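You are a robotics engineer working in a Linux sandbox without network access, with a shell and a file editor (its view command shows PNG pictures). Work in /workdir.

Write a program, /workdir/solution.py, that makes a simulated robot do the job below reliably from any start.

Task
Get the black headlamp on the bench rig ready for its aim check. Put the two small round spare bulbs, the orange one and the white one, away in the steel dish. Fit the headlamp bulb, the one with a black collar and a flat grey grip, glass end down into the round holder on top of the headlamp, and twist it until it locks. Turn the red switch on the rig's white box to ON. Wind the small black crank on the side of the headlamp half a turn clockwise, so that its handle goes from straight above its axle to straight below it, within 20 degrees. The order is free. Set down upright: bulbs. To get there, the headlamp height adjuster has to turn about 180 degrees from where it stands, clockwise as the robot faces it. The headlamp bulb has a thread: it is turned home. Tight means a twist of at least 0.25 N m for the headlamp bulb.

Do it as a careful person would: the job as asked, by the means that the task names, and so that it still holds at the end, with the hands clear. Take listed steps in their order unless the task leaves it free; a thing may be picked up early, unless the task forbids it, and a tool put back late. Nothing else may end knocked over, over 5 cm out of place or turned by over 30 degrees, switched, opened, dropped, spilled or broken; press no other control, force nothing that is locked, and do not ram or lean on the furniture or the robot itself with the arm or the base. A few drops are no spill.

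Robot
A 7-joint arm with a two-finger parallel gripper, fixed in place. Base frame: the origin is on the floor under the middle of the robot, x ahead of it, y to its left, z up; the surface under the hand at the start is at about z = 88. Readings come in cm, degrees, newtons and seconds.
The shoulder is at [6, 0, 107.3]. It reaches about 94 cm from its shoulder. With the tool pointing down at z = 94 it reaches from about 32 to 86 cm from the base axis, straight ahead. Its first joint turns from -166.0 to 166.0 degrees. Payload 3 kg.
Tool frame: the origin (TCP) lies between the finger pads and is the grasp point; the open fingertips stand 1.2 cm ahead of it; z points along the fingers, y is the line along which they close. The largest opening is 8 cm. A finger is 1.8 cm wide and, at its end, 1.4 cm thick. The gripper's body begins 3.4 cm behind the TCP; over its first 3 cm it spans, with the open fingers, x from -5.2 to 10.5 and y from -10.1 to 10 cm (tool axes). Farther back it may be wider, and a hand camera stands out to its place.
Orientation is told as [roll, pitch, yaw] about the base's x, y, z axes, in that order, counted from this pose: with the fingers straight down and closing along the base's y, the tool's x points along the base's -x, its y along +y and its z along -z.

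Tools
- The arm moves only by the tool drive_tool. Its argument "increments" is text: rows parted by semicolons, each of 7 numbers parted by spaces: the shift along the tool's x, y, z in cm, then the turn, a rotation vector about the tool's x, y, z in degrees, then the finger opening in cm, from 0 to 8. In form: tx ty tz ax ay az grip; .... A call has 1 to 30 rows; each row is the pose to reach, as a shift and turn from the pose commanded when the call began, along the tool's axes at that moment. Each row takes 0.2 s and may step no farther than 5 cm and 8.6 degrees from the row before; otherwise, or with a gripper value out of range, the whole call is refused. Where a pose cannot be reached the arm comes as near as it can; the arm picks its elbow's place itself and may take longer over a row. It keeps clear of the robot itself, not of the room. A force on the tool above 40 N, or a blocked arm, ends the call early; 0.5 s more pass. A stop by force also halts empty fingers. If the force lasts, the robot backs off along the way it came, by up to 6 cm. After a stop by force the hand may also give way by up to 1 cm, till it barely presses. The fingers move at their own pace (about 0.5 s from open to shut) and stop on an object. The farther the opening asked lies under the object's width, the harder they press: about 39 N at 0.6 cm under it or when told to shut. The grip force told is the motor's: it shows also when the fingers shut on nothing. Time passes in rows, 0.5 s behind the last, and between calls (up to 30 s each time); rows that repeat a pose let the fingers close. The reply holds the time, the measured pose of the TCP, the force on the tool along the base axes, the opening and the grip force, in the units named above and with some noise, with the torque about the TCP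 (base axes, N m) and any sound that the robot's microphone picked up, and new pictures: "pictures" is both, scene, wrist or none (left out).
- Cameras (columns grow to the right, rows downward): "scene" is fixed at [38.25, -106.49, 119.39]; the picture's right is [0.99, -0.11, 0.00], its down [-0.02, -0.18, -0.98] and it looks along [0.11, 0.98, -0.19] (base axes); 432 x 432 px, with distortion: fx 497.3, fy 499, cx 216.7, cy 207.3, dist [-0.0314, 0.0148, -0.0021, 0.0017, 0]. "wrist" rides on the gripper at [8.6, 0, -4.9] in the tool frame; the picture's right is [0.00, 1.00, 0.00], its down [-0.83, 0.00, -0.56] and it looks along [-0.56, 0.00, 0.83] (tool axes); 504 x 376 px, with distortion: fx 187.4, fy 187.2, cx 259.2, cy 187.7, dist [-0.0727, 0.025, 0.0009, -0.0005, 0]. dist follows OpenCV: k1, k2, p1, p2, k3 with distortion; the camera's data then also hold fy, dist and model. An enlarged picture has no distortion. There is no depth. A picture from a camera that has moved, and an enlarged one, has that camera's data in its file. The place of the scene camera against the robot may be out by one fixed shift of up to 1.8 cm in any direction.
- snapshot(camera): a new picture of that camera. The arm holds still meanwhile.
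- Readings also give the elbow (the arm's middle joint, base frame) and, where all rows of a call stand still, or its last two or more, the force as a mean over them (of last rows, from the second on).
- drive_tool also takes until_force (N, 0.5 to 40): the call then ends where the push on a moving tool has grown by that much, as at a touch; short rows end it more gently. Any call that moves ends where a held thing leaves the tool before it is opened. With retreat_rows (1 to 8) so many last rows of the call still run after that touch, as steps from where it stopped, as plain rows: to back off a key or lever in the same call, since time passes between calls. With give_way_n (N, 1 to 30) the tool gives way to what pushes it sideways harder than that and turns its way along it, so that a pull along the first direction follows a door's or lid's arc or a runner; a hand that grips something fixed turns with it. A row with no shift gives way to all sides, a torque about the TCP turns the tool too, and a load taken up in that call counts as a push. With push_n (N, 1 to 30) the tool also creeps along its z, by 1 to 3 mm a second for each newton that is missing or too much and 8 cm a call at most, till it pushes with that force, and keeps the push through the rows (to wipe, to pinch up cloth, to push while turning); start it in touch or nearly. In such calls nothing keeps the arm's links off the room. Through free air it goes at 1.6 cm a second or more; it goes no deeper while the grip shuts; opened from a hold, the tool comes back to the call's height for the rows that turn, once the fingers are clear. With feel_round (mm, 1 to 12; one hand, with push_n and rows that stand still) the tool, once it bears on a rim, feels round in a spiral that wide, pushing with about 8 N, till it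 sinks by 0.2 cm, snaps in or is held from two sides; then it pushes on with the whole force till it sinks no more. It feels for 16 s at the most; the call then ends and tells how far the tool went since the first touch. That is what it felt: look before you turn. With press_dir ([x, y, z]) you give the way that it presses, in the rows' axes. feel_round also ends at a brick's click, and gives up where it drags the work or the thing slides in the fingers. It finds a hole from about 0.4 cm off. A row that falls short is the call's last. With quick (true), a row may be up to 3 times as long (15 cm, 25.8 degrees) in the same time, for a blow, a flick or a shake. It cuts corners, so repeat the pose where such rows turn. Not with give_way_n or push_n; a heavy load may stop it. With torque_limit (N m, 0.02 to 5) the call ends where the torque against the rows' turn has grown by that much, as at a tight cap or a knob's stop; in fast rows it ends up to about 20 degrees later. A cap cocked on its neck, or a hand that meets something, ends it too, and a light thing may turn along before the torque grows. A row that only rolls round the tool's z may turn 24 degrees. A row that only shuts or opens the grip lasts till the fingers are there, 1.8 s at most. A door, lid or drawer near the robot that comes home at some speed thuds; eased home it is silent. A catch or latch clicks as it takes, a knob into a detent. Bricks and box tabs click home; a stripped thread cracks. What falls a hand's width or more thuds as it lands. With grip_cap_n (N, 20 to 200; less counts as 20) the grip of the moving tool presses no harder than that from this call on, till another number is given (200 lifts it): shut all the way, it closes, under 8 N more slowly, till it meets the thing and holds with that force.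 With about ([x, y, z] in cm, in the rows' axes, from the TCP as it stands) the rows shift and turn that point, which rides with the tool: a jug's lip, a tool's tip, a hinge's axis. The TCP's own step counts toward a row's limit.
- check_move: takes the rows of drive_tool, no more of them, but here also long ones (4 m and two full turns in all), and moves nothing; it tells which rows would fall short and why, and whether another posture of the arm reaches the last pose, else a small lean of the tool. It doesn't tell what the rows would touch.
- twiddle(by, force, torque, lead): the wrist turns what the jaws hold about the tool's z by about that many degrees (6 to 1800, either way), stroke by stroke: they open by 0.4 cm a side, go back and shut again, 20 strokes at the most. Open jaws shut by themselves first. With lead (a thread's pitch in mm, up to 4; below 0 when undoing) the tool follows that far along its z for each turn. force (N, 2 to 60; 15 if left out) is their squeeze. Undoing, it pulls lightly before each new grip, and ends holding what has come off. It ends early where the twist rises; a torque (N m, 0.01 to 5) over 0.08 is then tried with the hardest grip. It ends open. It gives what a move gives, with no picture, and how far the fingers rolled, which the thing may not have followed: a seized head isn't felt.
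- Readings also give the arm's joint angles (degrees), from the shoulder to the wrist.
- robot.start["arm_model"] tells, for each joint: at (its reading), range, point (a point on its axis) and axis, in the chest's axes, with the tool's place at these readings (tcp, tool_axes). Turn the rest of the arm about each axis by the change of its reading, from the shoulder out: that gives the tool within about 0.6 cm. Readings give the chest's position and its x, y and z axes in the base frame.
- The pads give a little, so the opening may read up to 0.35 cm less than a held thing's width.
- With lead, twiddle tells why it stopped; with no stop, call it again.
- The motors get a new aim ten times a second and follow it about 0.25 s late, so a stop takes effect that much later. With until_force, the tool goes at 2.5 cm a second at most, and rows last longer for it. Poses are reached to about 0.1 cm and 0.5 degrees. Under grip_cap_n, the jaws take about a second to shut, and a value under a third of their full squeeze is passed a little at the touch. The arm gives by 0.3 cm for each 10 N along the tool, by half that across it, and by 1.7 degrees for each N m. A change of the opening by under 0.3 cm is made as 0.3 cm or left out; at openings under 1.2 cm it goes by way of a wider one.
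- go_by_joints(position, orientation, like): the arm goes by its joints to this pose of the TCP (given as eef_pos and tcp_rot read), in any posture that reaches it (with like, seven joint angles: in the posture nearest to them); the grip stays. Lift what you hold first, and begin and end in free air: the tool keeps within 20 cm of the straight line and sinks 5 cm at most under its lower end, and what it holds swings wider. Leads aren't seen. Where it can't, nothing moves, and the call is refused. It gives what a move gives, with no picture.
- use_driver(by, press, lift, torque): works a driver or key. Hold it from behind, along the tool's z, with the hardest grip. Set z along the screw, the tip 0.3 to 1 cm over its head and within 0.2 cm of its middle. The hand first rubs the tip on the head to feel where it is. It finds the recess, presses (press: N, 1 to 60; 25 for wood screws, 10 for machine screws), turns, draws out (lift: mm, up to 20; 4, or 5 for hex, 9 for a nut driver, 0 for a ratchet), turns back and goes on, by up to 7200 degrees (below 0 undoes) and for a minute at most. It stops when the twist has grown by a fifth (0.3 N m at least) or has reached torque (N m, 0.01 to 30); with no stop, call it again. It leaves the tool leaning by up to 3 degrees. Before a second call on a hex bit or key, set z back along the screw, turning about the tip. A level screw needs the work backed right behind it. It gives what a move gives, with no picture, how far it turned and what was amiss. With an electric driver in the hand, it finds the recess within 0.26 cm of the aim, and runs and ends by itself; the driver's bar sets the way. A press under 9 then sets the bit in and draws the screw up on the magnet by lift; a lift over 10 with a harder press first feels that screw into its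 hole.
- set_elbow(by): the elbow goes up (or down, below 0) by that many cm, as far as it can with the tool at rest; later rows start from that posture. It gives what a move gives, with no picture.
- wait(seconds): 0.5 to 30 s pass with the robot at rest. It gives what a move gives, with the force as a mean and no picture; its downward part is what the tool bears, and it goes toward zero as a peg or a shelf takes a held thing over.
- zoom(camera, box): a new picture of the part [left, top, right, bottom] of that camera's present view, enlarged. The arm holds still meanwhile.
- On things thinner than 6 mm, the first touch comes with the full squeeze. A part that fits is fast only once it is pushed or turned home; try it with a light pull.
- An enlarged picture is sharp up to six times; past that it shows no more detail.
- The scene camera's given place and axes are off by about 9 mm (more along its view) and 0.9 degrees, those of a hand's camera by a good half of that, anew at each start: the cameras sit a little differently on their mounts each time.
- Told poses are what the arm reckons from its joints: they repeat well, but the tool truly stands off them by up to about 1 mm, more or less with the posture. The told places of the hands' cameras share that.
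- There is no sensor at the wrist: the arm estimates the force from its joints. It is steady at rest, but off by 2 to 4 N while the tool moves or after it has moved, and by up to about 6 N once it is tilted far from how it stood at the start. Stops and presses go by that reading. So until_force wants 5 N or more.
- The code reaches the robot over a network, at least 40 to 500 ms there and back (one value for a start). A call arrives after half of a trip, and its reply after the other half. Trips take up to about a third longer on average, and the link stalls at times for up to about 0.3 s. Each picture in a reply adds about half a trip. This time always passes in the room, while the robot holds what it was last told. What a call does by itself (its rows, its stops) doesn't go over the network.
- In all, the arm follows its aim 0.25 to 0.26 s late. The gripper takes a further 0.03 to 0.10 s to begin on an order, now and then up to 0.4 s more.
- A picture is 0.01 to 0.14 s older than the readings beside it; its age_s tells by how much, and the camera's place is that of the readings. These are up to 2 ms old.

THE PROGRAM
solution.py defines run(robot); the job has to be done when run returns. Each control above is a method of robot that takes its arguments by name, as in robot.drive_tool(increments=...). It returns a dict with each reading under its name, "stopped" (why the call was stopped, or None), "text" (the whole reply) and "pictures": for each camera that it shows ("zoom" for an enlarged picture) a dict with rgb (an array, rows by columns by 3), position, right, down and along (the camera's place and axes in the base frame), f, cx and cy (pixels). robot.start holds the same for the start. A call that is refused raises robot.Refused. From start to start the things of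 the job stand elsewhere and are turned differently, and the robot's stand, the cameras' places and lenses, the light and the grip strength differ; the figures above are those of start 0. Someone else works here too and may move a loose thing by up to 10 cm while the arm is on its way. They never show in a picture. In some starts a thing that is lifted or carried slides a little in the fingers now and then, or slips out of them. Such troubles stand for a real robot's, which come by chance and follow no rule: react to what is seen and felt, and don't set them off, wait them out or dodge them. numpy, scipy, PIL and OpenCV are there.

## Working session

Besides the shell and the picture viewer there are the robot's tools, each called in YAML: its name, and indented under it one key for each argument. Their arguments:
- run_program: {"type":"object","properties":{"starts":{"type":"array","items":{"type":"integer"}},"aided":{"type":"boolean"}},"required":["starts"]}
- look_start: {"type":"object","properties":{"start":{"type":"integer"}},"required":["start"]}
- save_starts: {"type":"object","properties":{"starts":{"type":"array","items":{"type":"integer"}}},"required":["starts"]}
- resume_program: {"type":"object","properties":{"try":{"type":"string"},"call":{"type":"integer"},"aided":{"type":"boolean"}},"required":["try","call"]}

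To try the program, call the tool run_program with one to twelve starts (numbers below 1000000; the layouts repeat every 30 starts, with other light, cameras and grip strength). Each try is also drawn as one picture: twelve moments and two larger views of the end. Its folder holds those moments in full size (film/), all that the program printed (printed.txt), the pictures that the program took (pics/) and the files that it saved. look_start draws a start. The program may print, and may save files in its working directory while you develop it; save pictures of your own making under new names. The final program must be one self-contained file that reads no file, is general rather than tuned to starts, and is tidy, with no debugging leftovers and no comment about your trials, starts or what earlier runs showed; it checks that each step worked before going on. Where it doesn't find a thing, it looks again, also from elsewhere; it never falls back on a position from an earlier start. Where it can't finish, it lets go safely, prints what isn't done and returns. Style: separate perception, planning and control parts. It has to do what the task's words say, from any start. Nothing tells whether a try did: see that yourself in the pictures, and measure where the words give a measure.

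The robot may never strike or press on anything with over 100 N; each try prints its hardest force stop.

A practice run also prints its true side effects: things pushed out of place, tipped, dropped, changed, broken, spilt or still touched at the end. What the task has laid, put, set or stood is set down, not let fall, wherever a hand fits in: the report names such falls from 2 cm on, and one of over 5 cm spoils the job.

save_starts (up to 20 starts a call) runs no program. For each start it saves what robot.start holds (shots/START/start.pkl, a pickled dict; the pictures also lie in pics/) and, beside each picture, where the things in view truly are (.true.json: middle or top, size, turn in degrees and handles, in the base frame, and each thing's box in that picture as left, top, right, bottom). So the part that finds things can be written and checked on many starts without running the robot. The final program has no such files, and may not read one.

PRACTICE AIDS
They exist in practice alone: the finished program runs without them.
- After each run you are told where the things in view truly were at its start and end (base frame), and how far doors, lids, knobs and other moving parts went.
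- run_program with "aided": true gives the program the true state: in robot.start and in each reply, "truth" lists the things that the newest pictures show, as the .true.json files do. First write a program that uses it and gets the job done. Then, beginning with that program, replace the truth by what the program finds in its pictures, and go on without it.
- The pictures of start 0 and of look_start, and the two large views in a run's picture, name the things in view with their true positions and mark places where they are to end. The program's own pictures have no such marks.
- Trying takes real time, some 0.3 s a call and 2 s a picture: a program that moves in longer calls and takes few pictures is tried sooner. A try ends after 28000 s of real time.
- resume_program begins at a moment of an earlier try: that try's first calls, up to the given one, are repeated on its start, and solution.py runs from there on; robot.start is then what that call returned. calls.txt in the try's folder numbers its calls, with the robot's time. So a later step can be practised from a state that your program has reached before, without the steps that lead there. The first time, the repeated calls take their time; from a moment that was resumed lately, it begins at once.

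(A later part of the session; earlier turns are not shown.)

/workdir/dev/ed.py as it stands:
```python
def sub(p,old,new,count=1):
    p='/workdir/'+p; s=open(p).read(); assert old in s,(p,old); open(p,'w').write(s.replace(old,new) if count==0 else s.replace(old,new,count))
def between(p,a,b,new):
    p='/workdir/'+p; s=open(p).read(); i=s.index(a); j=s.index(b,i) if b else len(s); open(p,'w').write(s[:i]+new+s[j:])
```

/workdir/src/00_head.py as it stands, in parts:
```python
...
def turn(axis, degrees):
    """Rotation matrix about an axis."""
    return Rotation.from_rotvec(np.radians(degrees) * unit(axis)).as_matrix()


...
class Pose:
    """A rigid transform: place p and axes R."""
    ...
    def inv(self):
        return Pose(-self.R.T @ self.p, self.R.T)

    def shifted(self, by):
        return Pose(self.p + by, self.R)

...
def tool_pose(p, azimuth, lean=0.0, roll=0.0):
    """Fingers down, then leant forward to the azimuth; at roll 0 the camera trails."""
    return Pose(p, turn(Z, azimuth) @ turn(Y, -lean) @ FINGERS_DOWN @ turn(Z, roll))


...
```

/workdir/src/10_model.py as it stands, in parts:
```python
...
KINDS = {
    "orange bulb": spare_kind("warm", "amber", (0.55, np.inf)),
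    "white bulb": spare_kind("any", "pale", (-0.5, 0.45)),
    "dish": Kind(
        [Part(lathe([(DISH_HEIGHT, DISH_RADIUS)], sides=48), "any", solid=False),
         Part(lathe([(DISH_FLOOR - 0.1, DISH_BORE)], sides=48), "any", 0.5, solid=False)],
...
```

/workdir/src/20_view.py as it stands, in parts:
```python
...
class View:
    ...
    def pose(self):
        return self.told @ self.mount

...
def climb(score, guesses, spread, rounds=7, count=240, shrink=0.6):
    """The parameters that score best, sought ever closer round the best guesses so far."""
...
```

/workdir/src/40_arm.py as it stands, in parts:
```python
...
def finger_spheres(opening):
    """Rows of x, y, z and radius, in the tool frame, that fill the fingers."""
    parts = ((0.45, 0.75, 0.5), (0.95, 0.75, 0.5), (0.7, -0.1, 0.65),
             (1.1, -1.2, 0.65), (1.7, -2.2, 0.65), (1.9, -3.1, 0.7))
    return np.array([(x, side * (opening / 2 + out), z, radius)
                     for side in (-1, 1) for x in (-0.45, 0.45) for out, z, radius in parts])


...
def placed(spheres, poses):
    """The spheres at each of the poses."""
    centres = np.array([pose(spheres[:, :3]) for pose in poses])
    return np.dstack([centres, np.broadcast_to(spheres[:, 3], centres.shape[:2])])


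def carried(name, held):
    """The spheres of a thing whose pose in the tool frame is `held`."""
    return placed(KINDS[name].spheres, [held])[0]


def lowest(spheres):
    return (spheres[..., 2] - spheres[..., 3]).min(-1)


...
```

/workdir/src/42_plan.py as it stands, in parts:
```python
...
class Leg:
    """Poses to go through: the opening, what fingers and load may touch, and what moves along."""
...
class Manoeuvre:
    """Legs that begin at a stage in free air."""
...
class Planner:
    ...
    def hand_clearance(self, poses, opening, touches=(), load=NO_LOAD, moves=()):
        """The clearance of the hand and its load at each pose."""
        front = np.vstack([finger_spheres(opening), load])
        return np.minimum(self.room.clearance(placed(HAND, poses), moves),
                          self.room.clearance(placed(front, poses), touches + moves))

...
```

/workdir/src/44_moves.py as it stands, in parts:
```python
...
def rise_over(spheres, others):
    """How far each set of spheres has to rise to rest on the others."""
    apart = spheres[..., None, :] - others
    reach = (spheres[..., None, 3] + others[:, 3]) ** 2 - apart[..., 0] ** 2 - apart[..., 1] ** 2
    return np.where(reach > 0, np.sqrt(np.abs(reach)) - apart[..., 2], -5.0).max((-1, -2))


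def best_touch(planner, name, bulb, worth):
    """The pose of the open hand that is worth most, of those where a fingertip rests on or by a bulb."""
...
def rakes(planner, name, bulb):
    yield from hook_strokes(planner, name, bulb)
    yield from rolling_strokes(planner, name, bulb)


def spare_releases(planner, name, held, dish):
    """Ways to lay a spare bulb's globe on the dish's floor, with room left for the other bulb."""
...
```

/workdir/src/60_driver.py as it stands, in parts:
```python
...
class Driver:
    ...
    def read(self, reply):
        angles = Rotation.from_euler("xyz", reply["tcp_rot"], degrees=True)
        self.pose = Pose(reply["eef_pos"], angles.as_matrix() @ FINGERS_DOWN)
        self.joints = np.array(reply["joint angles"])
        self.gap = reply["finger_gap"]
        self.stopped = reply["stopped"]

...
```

```bash
cd /workdir && python3 - <<'EOF'
exec(open('/workdir/dev/ed.py').read())
between('src/44_moves.py','def best_touch(','def spare_releases(','''def rakes(planner, name, bulb):
    """Ways to draw a lying bulb out of a corner, with a fingertip of the open hand hooked behind it."""
    rig, body, touches = planner.room.rig, carried(name, bulb), ("bench", name)
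    out, across, radius = -rig.R[:, 0], rig.R[:, 1], KINDS[name].rest_height
    drawn = placed(body, [Pose(-pull * out) for pull in np.linspace(0.4, 2.4, 6)]).reshape(-1, 4)

    def hooks(tries):
        """Poses in which a fingertip has come down on the bulb or on the bench."""
        poses = [rig @ tool_pose(rig.inv()(bulb.p) + (x, y, 0), azimuth, lean) @ Pose(R=turn(X, side))
                 for x, y, azimuth, lean, side in tries]
        fingers = placed(finger_spheres(8), poses)
        rises = np.maximum(rise_over(fingers, body), bulb.p[2] - radius + 0.3 - lowest(fingers))
        return [pose.shifted(rise * Z) for pose, rise in zip(poses, rises)]

    def bites(poses):
        """How deep the fingertip's way cuts into the bulb; with too little, the bulb turns over."""
        fingers = placed(finger_spheres(8), poses)[:, :, None]
        apart = np.linalg.norm(fingers[..., :3] - drawn[:, :3], axis=-1)
        return (fingers[..., 3] + drawn[:, 3] - apart).max((1, 2))

    def merit(tries):
        poses = hooks(tries)
        spare = planner.hand_clearance(poses, 8, touches) - planner.LEAST_CLEARANCE - 0.1
        tips = np.array([pose(Z - 4 * np.sign(pose.R[:, 1] @ out) * Y) for pose in poses])
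        off_middle = np.abs((tips - body[:, :3].mean(0)) @ across)
        askew = np.array([pose.R[:, 1] @ across for pose in poses]) ** 2
        return (np.interp(bites(poses), (-5, 0.32, 0.8), (-25, 0.6, 0.9)) - 0.25 * off_middle - 0.5 * askew
                + np.minimum(10 * spare, 0.4 * np.minimum(spare, 0.8)))

    guesses = list(itertools.product((-5, -4, -3), (-1.5, 0, 1.5), range(-90, 121, 15), (0, 12, 24), (-8, 0, 8)))
    hook, = hooks([climb(merit, guesses, (0.8, 0.8, 10, 6, 5), 14, 240, 0.8)[0]])
    above = hook.shifted((bulb.p[2] + radius + 1.8 - hook.p[2]) * Z)
    for cost, pull in enumerate((12, 8, 5, 3) if bites([hook])[0] > 0.25 else ()):
        end = hook.shifted(pull * out)
        yield Manoeuvre(above.shifted(7 * out + 5 * Z),
                        [Leg([above.shifted(4 * out), above], 8, touches),
                         Leg([hook, end], 8, touches), Leg([end.shifted(4 * Z)], 8, touches)], cost)


''')
import shutil; shutil.copy('/tmp/src_bak2/66_handler.py','/workdir/src/66_handler.py')
EOF
dev/mk.sh; cat src/20_view.py src/22_calib.py src/23_fit.py src/24_rig.py src/26_loose.py
```

```text
unknown names: set()
Nothing is done: drive_tool was refused ('smoke').

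# ======================================================================================
# Perception
# ======================================================================================

class View:
    """A picture with its camera.

    `mount` corrects the told place of the camera; `hand` holds spheres that block its sight.
    """

    def __init__(self, picture, mount=Pose(), hand=()):
        self.rgb = np.ascontiguousarray(picture["rgb"])
        axes = np.column_stack([picture["right"], picture["down"], picture["along"]])
        self.told = Pose(picture["position"], Rotation.from_matrix(axes).as_matrix())
        self.focal = np.array([picture["f"], picture.get("fy", picture["f"])], float)
        self.centre = np.array([picture["cx"], picture["cy"]], float)
        self.dist = np.array(picture.get("dist", np.zeros(5)), float)
        self.size = np.array(self.rgb.shape[1::-1])
        self.mount = mount
        self.open_sight = self._sight_past(np.reshape(hand, (-1, 4)))

    def _sight_past(self, spheres):
        """For each block of 4 by 4 pixels, whether its ray misses all the spheres."""
        pixels = np.stack(np.meshgrid(*(np.arange(1.5, n + 4, 4) for n in self.size)), -1)
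        centres = self.pose.inv()(spheres[:, :3])
        along = np.maximum(unit(self.local_rays(pixels)) @ centres.T, 0)
        return np.all(np.sum(centres ** 2, 1) - along ** 2 > (spheres[:, 3] + 0.25) ** 2, -1)

    @property
    def pose(self):
        return self.told @ self.mount

    def _distort(self, x, y):
        k1, k2, p1, p2, k3 = self.dist
        r2 = np.minimum(x * x + y * y, 4.0)
        radial = 1 + r2 * (k1 + r2 * (k2 + r2 * k3))
        return (x * radial + 2 * p1 * x * y + p2 * (r2 + 2 * x * x),
                y * radial + p1 * (r2 + 2 * y * y) + 2 * p2 * x * y)

    def project(self, points):
        local = self.pose.inv()(points)
        depth = np.maximum(local[..., 2], 1e-3)
        xy = np.stack(self._distort(local[..., 0] / depth, local[..., 1] / depth), -1)
        return xy * self.focal + self.centre

    def local_rays(self, pixels):
        seen = (np.asarray(pixels, float) - self.centre) / self.focal
        xy = seen.copy()
        for _ in range(12):
            xy += seen - np.stack(self._distort(xy[..., 0], xy[..., 1]), -1)
        return np.concatenate([xy, np.ones_like(xy[..., :1])], -1)

    def on_plane(self, pixels, height):
        """Where the rays through these pixels meet a level plane."""
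        return meet_plane(self.pose, self.local_rays(pixels), height)

    def shows(self, points, margin=2.0):
        """Whether the points lie in the picture and clear of the hand."""
        uv = self.project(points)
        inside = np.all((uv >= margin) & (uv <= self.size - 1 - margin), -1)
        inside &= self.pose.inv()(points)[..., 2] > 1.0
        blocks = (np.clip(uv, 0, self.size - 1) // 4).astype(int)
        return inside & self.open_sight[blocks[..., 1], blocks[..., 0]]

    def sample(self, image, points):
        """The values of an image of this view at the given points in space."""
        uv = self.project(points).astype(np.float32)
        flat = uv.reshape(-1, uv.shape[-2], 2)
        values = cv2.remap(image, flat[..., 0], flat[..., 1], cv2.INTER_LINEAR,
                           borderMode=cv2.BORDER_REPLICATE)
        return values.reshape(uv.shape[:-1] + image.shape[2:])

    def tones(self):
        """The picture in several tones, on a log scale; "any" holds brightness and warmth."""
        red, green, blue = np.moveaxis(np.log(self.rgb.astype(np.float32) + 8.0), -1, 0)
        light, warm = (red + green + blue) / 3, red - blue
        light -= np.median(light)
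        return {"light": light, "dark": -light, "warm": warm, "cool": -warm, "red": red - green,
                "amber": np.minimum(3 * (red - green), green - blue), "pale": light - np.abs(warm),
                "edge": 3 * np.abs(light - blur(light, 1.5)), "any": np.dstack([light, warm])}

    def pixels_per_cm(self, point):
        return self.focal[0] / max(self.pose.inv()(point)[2], 1.0)


def meet_plane(camera, local_rays, height):
    rays = local_rays @ camera.R.T
    return camera.p + rays * ((height - camera.p[2]) / rays[..., 2])[..., None]


def level_grid(frame, x_range, y_range, height, step):
    """Points of a level grid in a frame; rows run along its x and columns along its y."""
    xs, ys = np.meshgrid(np.arange(*x_range, step), np.arange(*y_range, step), indexing="ij")
    return frame(np.stack([xs, ys, np.full_like(xs, height)], -1))


def blur(image, sigma):
    return cv2.GaussianBlur(image, (0, 0), sigma)



def climb(score, guesses, spread, rounds=7, count=240, shrink=0.6):
    """The parameters that score best, sought ever closer round the best guesses so far."""
    random = np.random.default_rng(0)
    tries = np.atleast_2d(guesses).astype(float)
    for k in range(rounds + 1):
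        scores = np.concatenate([score(part) for part in np.array_split(tries, len(tries) // 2000 + 1)])
        order = np.argsort(-scores)[:8]
        best, top = tries[order], scores[order[0]]
        noise = random.normal(size=(count, tries.shape[1])) * np.multiply(spread, shrink ** k)
        tries = np.vstack([best, best[np.arange(count) % len(best)] + noise])
    return best[0], top

# ---- The hand camera's mount, from marks on the bench seen from several poses ---------

def bench_texture(view, grid):
    """The bench top from above with its shading taken out, and where that is valid."""
    valid = view.shows(grid) & (np.linalg.norm(grid - view.pose.p, axis=-1) < 55)
    grey = view.sample(view.tones["light"], grid)
    return blur(grey, 1.0) - blur(grey, 6.0), valid


def peak_offset(three):
    bend = three[0] - 2 * three[1] + three[2]
    return 0.5 * (three[0] - three[2]) / bend if bend < 0 else 0.0


def match_marks(first, second, reach, half=12):
    """Pairs of grid places (row, column) that show the same mark in two textures."""
    (image_a, valid_a), (image_b, valid_b) = first, second
    window = np.ones((2 * half + 1,) * 2, np.uint8)
    usable = cv2.erode((valid_a & valid_b).astype(np.uint8), window, borderValue=0)
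    corners = cv2.goodFeaturesToTrack(image_a, 60, 0.004, half, mask=usable, blockSize=15)
    padded = np.pad(image_b, reach)
    pairs = []
    for col, row in ([] if corners is None else corners.reshape(-1, 2).astype(int)):
        patch = image_a[row - half:row + half + 1, col - half:col + half + 1]
        area = padded[row - half:row + half + 1 + 2 * reach, col - half:col + half + 1 + 2 * reach]
        score = cv2.matchTemplate(area, patch, cv2.TM_CCOEFF_NORMED)
        r, c = np.unravel_index(score.argmax(), score.shape)
        if score[r, c] > 0.8 and 0 < r < 2 * reach and 0 < c < 2 * reach:
            pairs.append([row, col, row + r - reach + peak_offset(score[r - 1:r + 2, c]),
                          col + c - reach + peak_offset(score[r, c - 1:c + 2])])
    return np.reshape(pairs, (-1, 2, 2))


def calibrate_mount(views, rig):
    """Corrects the views' mount till they agree on the marks; tells on how many they do."""
    step, guess = 0.15, np.zeros(6)
    grid = level_grid(rig, BENCH_X, BENCH_Y, BENCH_Z, step)
    for reach, scales in ((22, (1.0, 0.3, 0.1)), (6, (0.1, 0.04)), (4, (0.04,))):
        textures = [bench_texture(view, grid) for view in views]
        links = []
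        for i, j in itertools.combinations(range(len(views)), 2):
            cells = match_marks(textures[i], textures[j], reach)
            points = grid[0, 0] + step * cells @ rig.R[:, :2].T
            links.append([(views[k].told, views[k].pose.inv()(points[:, side]))
                          for side, k in enumerate((i, j))])

        def misses(change):
            mount = Pose().nudged(change)
            ends = [[meet_plane(told @ mount, rays, BENCH_Z) for told, rays in link] for link in links]
            return np.concatenate([(a - b)[:, :2] for a, b in ends])

        for scale in scales:
            guess = least_squares(lambda change: np.append(misses(change), scale * change),
                                  guess, loss="cauchy", f_scale=scale).x
        for view in views:
            view.mount = Pose().nudged(guess)
    return int(np.sum(np.linalg.norm(misses(guess), axis=1) < 0.12))



# ---- Fitting the outline of a thing to pictures --------------------------------------

def outline(parts, eye, count=48):
    """For each part, points on the visible stretches of its outline and the ways outward."""
    middles = [part.corners.mean(0) for part in parts]
    ahead = unit(np.mean(middles, 0) - eye)
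    across = np.linalg.svd(ahead[None])[2][1:]

    def flat(points):
        return (100 * (points - eye) @ across.T / ((points - eye) @ ahead)[:, None]).astype(np.float32)

    rings = [part.corners[cv2.convexHull(flat(part.corners), returnPoints=False)[:, 0]] for part in parts]
    edges = []
    for ring, middle in zip(rings, middles):
        closed = np.vstack([ring, ring[:1]])
        marks = np.append(0, np.cumsum(np.linalg.norm(np.diff(flat(closed), axis=0), axis=1)))
        at = (np.arange(count) + 0.5) / count * marks[-1]
        points = np.column_stack([np.interp(at, marks, column) for column in closed.T])
        outward = unit(np.cross(np.diff(closed, axis=0)[np.searchsorted(marks, at) - 1], points - eye))
        outward *= np.sign(np.sum(outward * (points - middle), 1, keepdims=True))
        seen = np.ones(count, bool)
        for other, cover, its_middle in zip(parts, rings, middles):
            if other.solid and np.linalg.norm(its_middle - eye) < np.linalg.norm(middle - eye):
                seen &= [cv2.pointPolygonTest(flat(cover), point.tolist(), False) < 0 for point in flat(points)]
        edges.append((points[seen], outward[seen]))
    return edges


def outline_contrast(views, parts, pose, width):
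    """How much of each part's outline is seen, and a function that tells its contrast.

    The function takes small changes of the pose, and gives a row of parts for each.
    """
    probes, seen_points = [], np.full(len(parts), 4.0)
    for view in views:
        for k, (points, outward) in enumerate(outline(parts, pose.inv()(view.pose.p))):
            seen = view.shows(pose(points))
            if seen.sum() > 3:
                scale = view.pixels_per_cm(pose(points[seen]).mean(0))
                reach = max(width, 1.2 / scale) * outward[seen]
                image = blur(view.tones[parts[k].tone], max(0.6 * width * scale, 0.7))
                probes.append((view, image, k, np.vstack([points[seen] - reach, points[seen] + reach])))
                seen_points[k] += seen.sum()

    def contrast(changes):
        turns, total = from_rotvec(changes[:, 3:]), np.zeros((len(changes), len(parts)))
        for view, image, k, points in probes:
            moved = pose(np.einsum("mij,nj->mni", turns, points) + changes[:, None, :3])
            inner, outer = np.split(view.sample(image, moved), 2, axis=1)
            step = np.linalg.norm(inner - outer, axis=-1) if image.ndim == 3 else inner - outer
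            total[:, k] += np.sum(step / (np.abs(step) + 0.25), 1)
        return total / seen_points

    return seen_points, contrast


def fit(views, parts, pose, spread, widths=(0.3, 0.12, 0.05)):
    """The pose that suits the pictures best, and how well: 0 is no outline, 1 a perfect one.

    `spread` tells how far off the first pose may be, along and about its own axes.
    """
    for width in widths:
        seen_points, contrast = outline_contrast(views, parts, pose, width)
        weights = seen_points * [part.weight for part in parts]
        change, _ = climb(lambda changes: contrast(changes) @ weights, np.zeros(6),
                          np.multiply(spread, width / widths[0]), 6, 160)
        pose = pose.nudged(change)
    each = np.maximum(contrast(change[None])[0], 0.01)
    return pose, np.exp(np.average(np.log(each), weights=weights))


def best_fit(fits):
    return max(fits, key=lambda found: found[1])


# ---- The rig ---------------------------------------------------------------------------

def box_faces(xs, ys, zs):
    """Points spread over the top, the front and the sides of a box, and their normals."""
    low, high = np.transpose([xs, ys, zs])
    shares = np.linspace(0.1, 0.9, 3)
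    faces = [(low + np.insert(pair, axis, end) * (high - low), np.eye(3)[axis] * (2 * end - 1))
             for axis, end in ((0, 0), (1, 0), (1, 1), (2, 1))
             for pair in itertools.product(shares, shares)]
    return np.array(faces).transpose(1, 0, 2)


def rig_paint():
    """Patches of the rig: their tone, its least value, their points and their normals."""
    label = block([LABEL_X], np.add(LABEL_Y, (0.8, -0.8)), np.linspace(*np.add(LABEL_Z, (0.8, -0.8)), 3))
    margin = block([LABEL_X], np.add(LABEL_Y, (-1.4, 1.4)), np.linspace(*LABEL_Z, 3))
    return [("warm", 0.55, label, np.tile(-X, (6, 1))),
            ("cool", -0.4, margin, np.tile(-X, (6, 1))),
            ("light", -0.3, margin, np.tile(-X, (6, 1))),
            ("red", 0.55, SWITCH_AXLE - np.outer((0.8, 1.6, 2.4), X), np.zeros((3, 3))),
            ("dark", 0.3, *box_faces((-12, 5), (-8.5, 7), (93, 105))),
            ("cool", 0.2, *box_faces((-19, 5), (19.7, 40), (111, 118)))]


def find_rig(views):
    """The rig's rough pose, and how well its patches fit (-1 to 1), the worst counting half.

    Each red spot is tried as the rig's switch, with the rig facing every way.
    """
    patches = [([np.clip((blur(view.tones[tone], 1.2) - least) / 0.2, -1, 1) for view in views], *shape)
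               for tone, least, *shape in rig_paint()]

    def fits(tries):
        turns, rows = from_rotvec(np.outer(tries[:, 2], Z)), []
        for images, points, normals in patches:
            points = np.einsum("mij,nj->mni", turns, points - SWITCH_AXLE * (X + Y))
            points += (tries * (X + Y))[:, None]
            normals = np.einsum("mij,nj->mni", turns, normals)
            total, count = 0, 2
            for view, image in zip(views, images):
                seen = view.shows(points) & (np.sum((view.pose.p - points) * normals, -1) >= 0)
                total, count = total + np.sum(view.sample(image, points) * seen, 1), count + seen.sum(1)
            rows.append(total / count)
        return np.array(rows)

    spots = [view.on_plane(pixel, SWITCH_AXLE[2]) for view in views for pixel in
             cv2.connectedComponentsWithStats(np.uint8(blur(view.tones["red"], 1.0) > 0.7))[3][1:]]
    guesses = [(*spot[:2], yaw) for spot in spots if np.linalg.norm(spot[:2]) < 120 for yaw in range(0, 360, 6)]
    if not guesses:
        return None, -1.0
    best, _ = climb(lambda tries: fits(tries).sum(0), guesses, (1.2, 1.2, 4.0))
    scores = fits(best[None])
    return upright(best * (X + Y), best[2]) @ Pose(-SWITCH_AXLE * (X + Y)), (scores.mean() + scores.min()) / 2


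def measure_rig(rough, label_views, holder_views):
    """The rig's pose from close pictures of the switch's label and the holder, or None."""
    label, on_label = fit(label_views, [LABEL], rough @ Pose(SWITCH_AXLE), (0.5, 0.5, 0, 0, 0, 0))
    holder, on_holder = fit(holder_views, HOLDER, rough @ Pose(HOLDER_TOP * Z), (0.7, 0.7, 0.1, 0, 0, 0),
                            (0.4, 0.15, 0.06))
    misfit = np.linalg.norm((label.p - holder.p)[:2]) - np.linalg.norm(SWITCH_AXLE[:2])
    if min(on_label, on_holder) < 0.4 or abs(misfit) > 0.6:
        return None
    return upright(holder.p * (X + Y), heading(label.p - holder.p) - heading(SWITCH_AXLE))


def axle_angle(views, part, axle, angles):
    """How far a part stands turned about an axle's x, or None if it is at none of the angles."""
    pose, quality = best_fit(fit(views, [part], axle @ Pose(R=turn(X, angle)), (0.08, 0.08, 0.08, 10, 0, 0))
                             for angle in angles)
    way = axle.inv()(pose(part.corners.mean(0)))
    return np.degrees(np.arctan2(-way[1], way[2])) if quality > 0.3 else None


# ---- Loose things ----------------------------------------------------------------------

LEAST_FIT, SURE_FIT = 0.34, 0.5


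@dataclass
class Sighting:
    name: str
    pose: Pose
    quality: float = 0.0


def best_first(sightings):
    return sorted(sightings, key=lambda sighting: -sighting.quality)


def sees(view, points, room):
    near = np.linalg.norm(points - view.pose.p, axis=-1) < 55
    return near & view.shows(points) & ~room.hides(view.pose.p, points)


def mark_evidence(kind, view, places):
    """How strongly a view shows a thing's marks: one row for each yaw, one column a place."""
    scale = view.focal[0] / max(view.pose.p[2] - BENCH_Z, 8.0)
    groups = []
    for tone, points in kind.marks:
        image = blur(view.tones[tone], 1.0) - blur(view.tones[tone], 2.0 * scale)
        image = image / (np.abs(image) + 0.25)
        groups.append([view.sample(image, places[:, None] + points @ turn(Z, yaw).T).mean(1)
                       for yaw in kind.yaws])
    return np.min(groups, 0) + 0.3 * np.mean(groups, 0)


def spot(name, views, room, count=6):
    """Rough poses at which a thing may lie on the bench, well apart from one another."""
    kind = KINDS[name]
    eyes = room.rig.inv()([view.pose.p for view in views])[:, 1]
    places = level_grid(room.rig, (-49, -3), (eyes.min() - 25, eyes.max() + 25), BENCH_Z, 0.5).reshape(-1, 3)
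    if name != "dish":
        places[:, 2] = room.support(places) + kind.rest_height
    places = places[room.is_free(places + 0.5 * Z, KINDS if name == "dish" else forms(name))]
    middles = places + np.mean([points.mean(0)[2] for _, points in kind.marks]) * Z
    total, looks = np.zeros((len(kind.yaws), len(places))), np.full(len(places), 0.5)
    for view in views:
        seen = sees(view, middles, room)
        if seen.any():
            total[:, seen] += mark_evidence(kind, view, places[seen])
            looks += seen
    evidence, guesses = total / looks, []
    for _ in range(count):
        yaw, place = np.unravel_index(evidence.argmax(), evidence.shape)
        guesses.append(Sighting(name, upright(places[place], kind.yaws[yaw])))
        evidence[:, np.linalg.norm(places - places[place], axis=1) < 2.5] = -np.inf
    return guesses


def recognise(guess, views, room):
    """A sighting near a guess, if the views bear one out."""
    kind = KINDS[guess.name]
    seeing = [view for view in views if sees(view, guess.pose(kind.parts[0].corners), room).mean() > 0.4]
    if not seeing:
        return None
    rolled = [[replace(part, corners=part.corners @ turn(X, roll).T) for part in kind.parts] for roll in kind.rolls]
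    pose, quality = best_fit(fit(seeing, parts, guess.pose, (0.4, 0.4, 0, *kind.play)) for parts in rolled)
    warmth = np.median([view.sample(view.tones["warm"], pose(kind.marks[0][1])) for view in seeing])
    if quality > LEAST_FIT and kind.warmth[0] < warmth < kind.warmth[1]:
        return Sighting(guess.name, pose, quality)
    return None


def find(name, views, room):
    """The likeliest sightings of a thing in any of its forms."""
    guesses = [guess for form in forms(name) for guess in spot(form, views, room)]
    return best_first(filter(None, (recognise(guess, views, room) for guess in guesses)))[:3]


def held_bulb(view, tool, held):
    """The headlamp bulb's pose in the tool frame, or None; it may have slid between the pads."""
    middle = held(3 * Z)
    along = unit((middle - tool.inv()(view.pose.p)) * (X + Z))
    sight = Pose(middle, np.column_stack([np.cross(Y, along), Y, along]))
    inside = sight.inv() @ held
    parts = [Part(inside(part.corners), "any", solid=part.solid) for part in (CAGE_RING, COLLAR, TAB)]
    roughs = [fit([view], parts, tool @ sight @ Pose(aside * X), (0.4, 0.05, 0.3, 0, 4, 0), (0.3, 0.15))[0]
              for aside in (0, 0.7, -0.7)]
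    pose, quality = best_fit(fit([view], parts, rough, (0.06, 0.04, 0.3, 0, 2, 0), (0.1, 0.06, 0.04))
                             for rough in (tool @ sight, *roughs))
    return tool.inv() @ pose @ inside if quality > 0.42 else None
```

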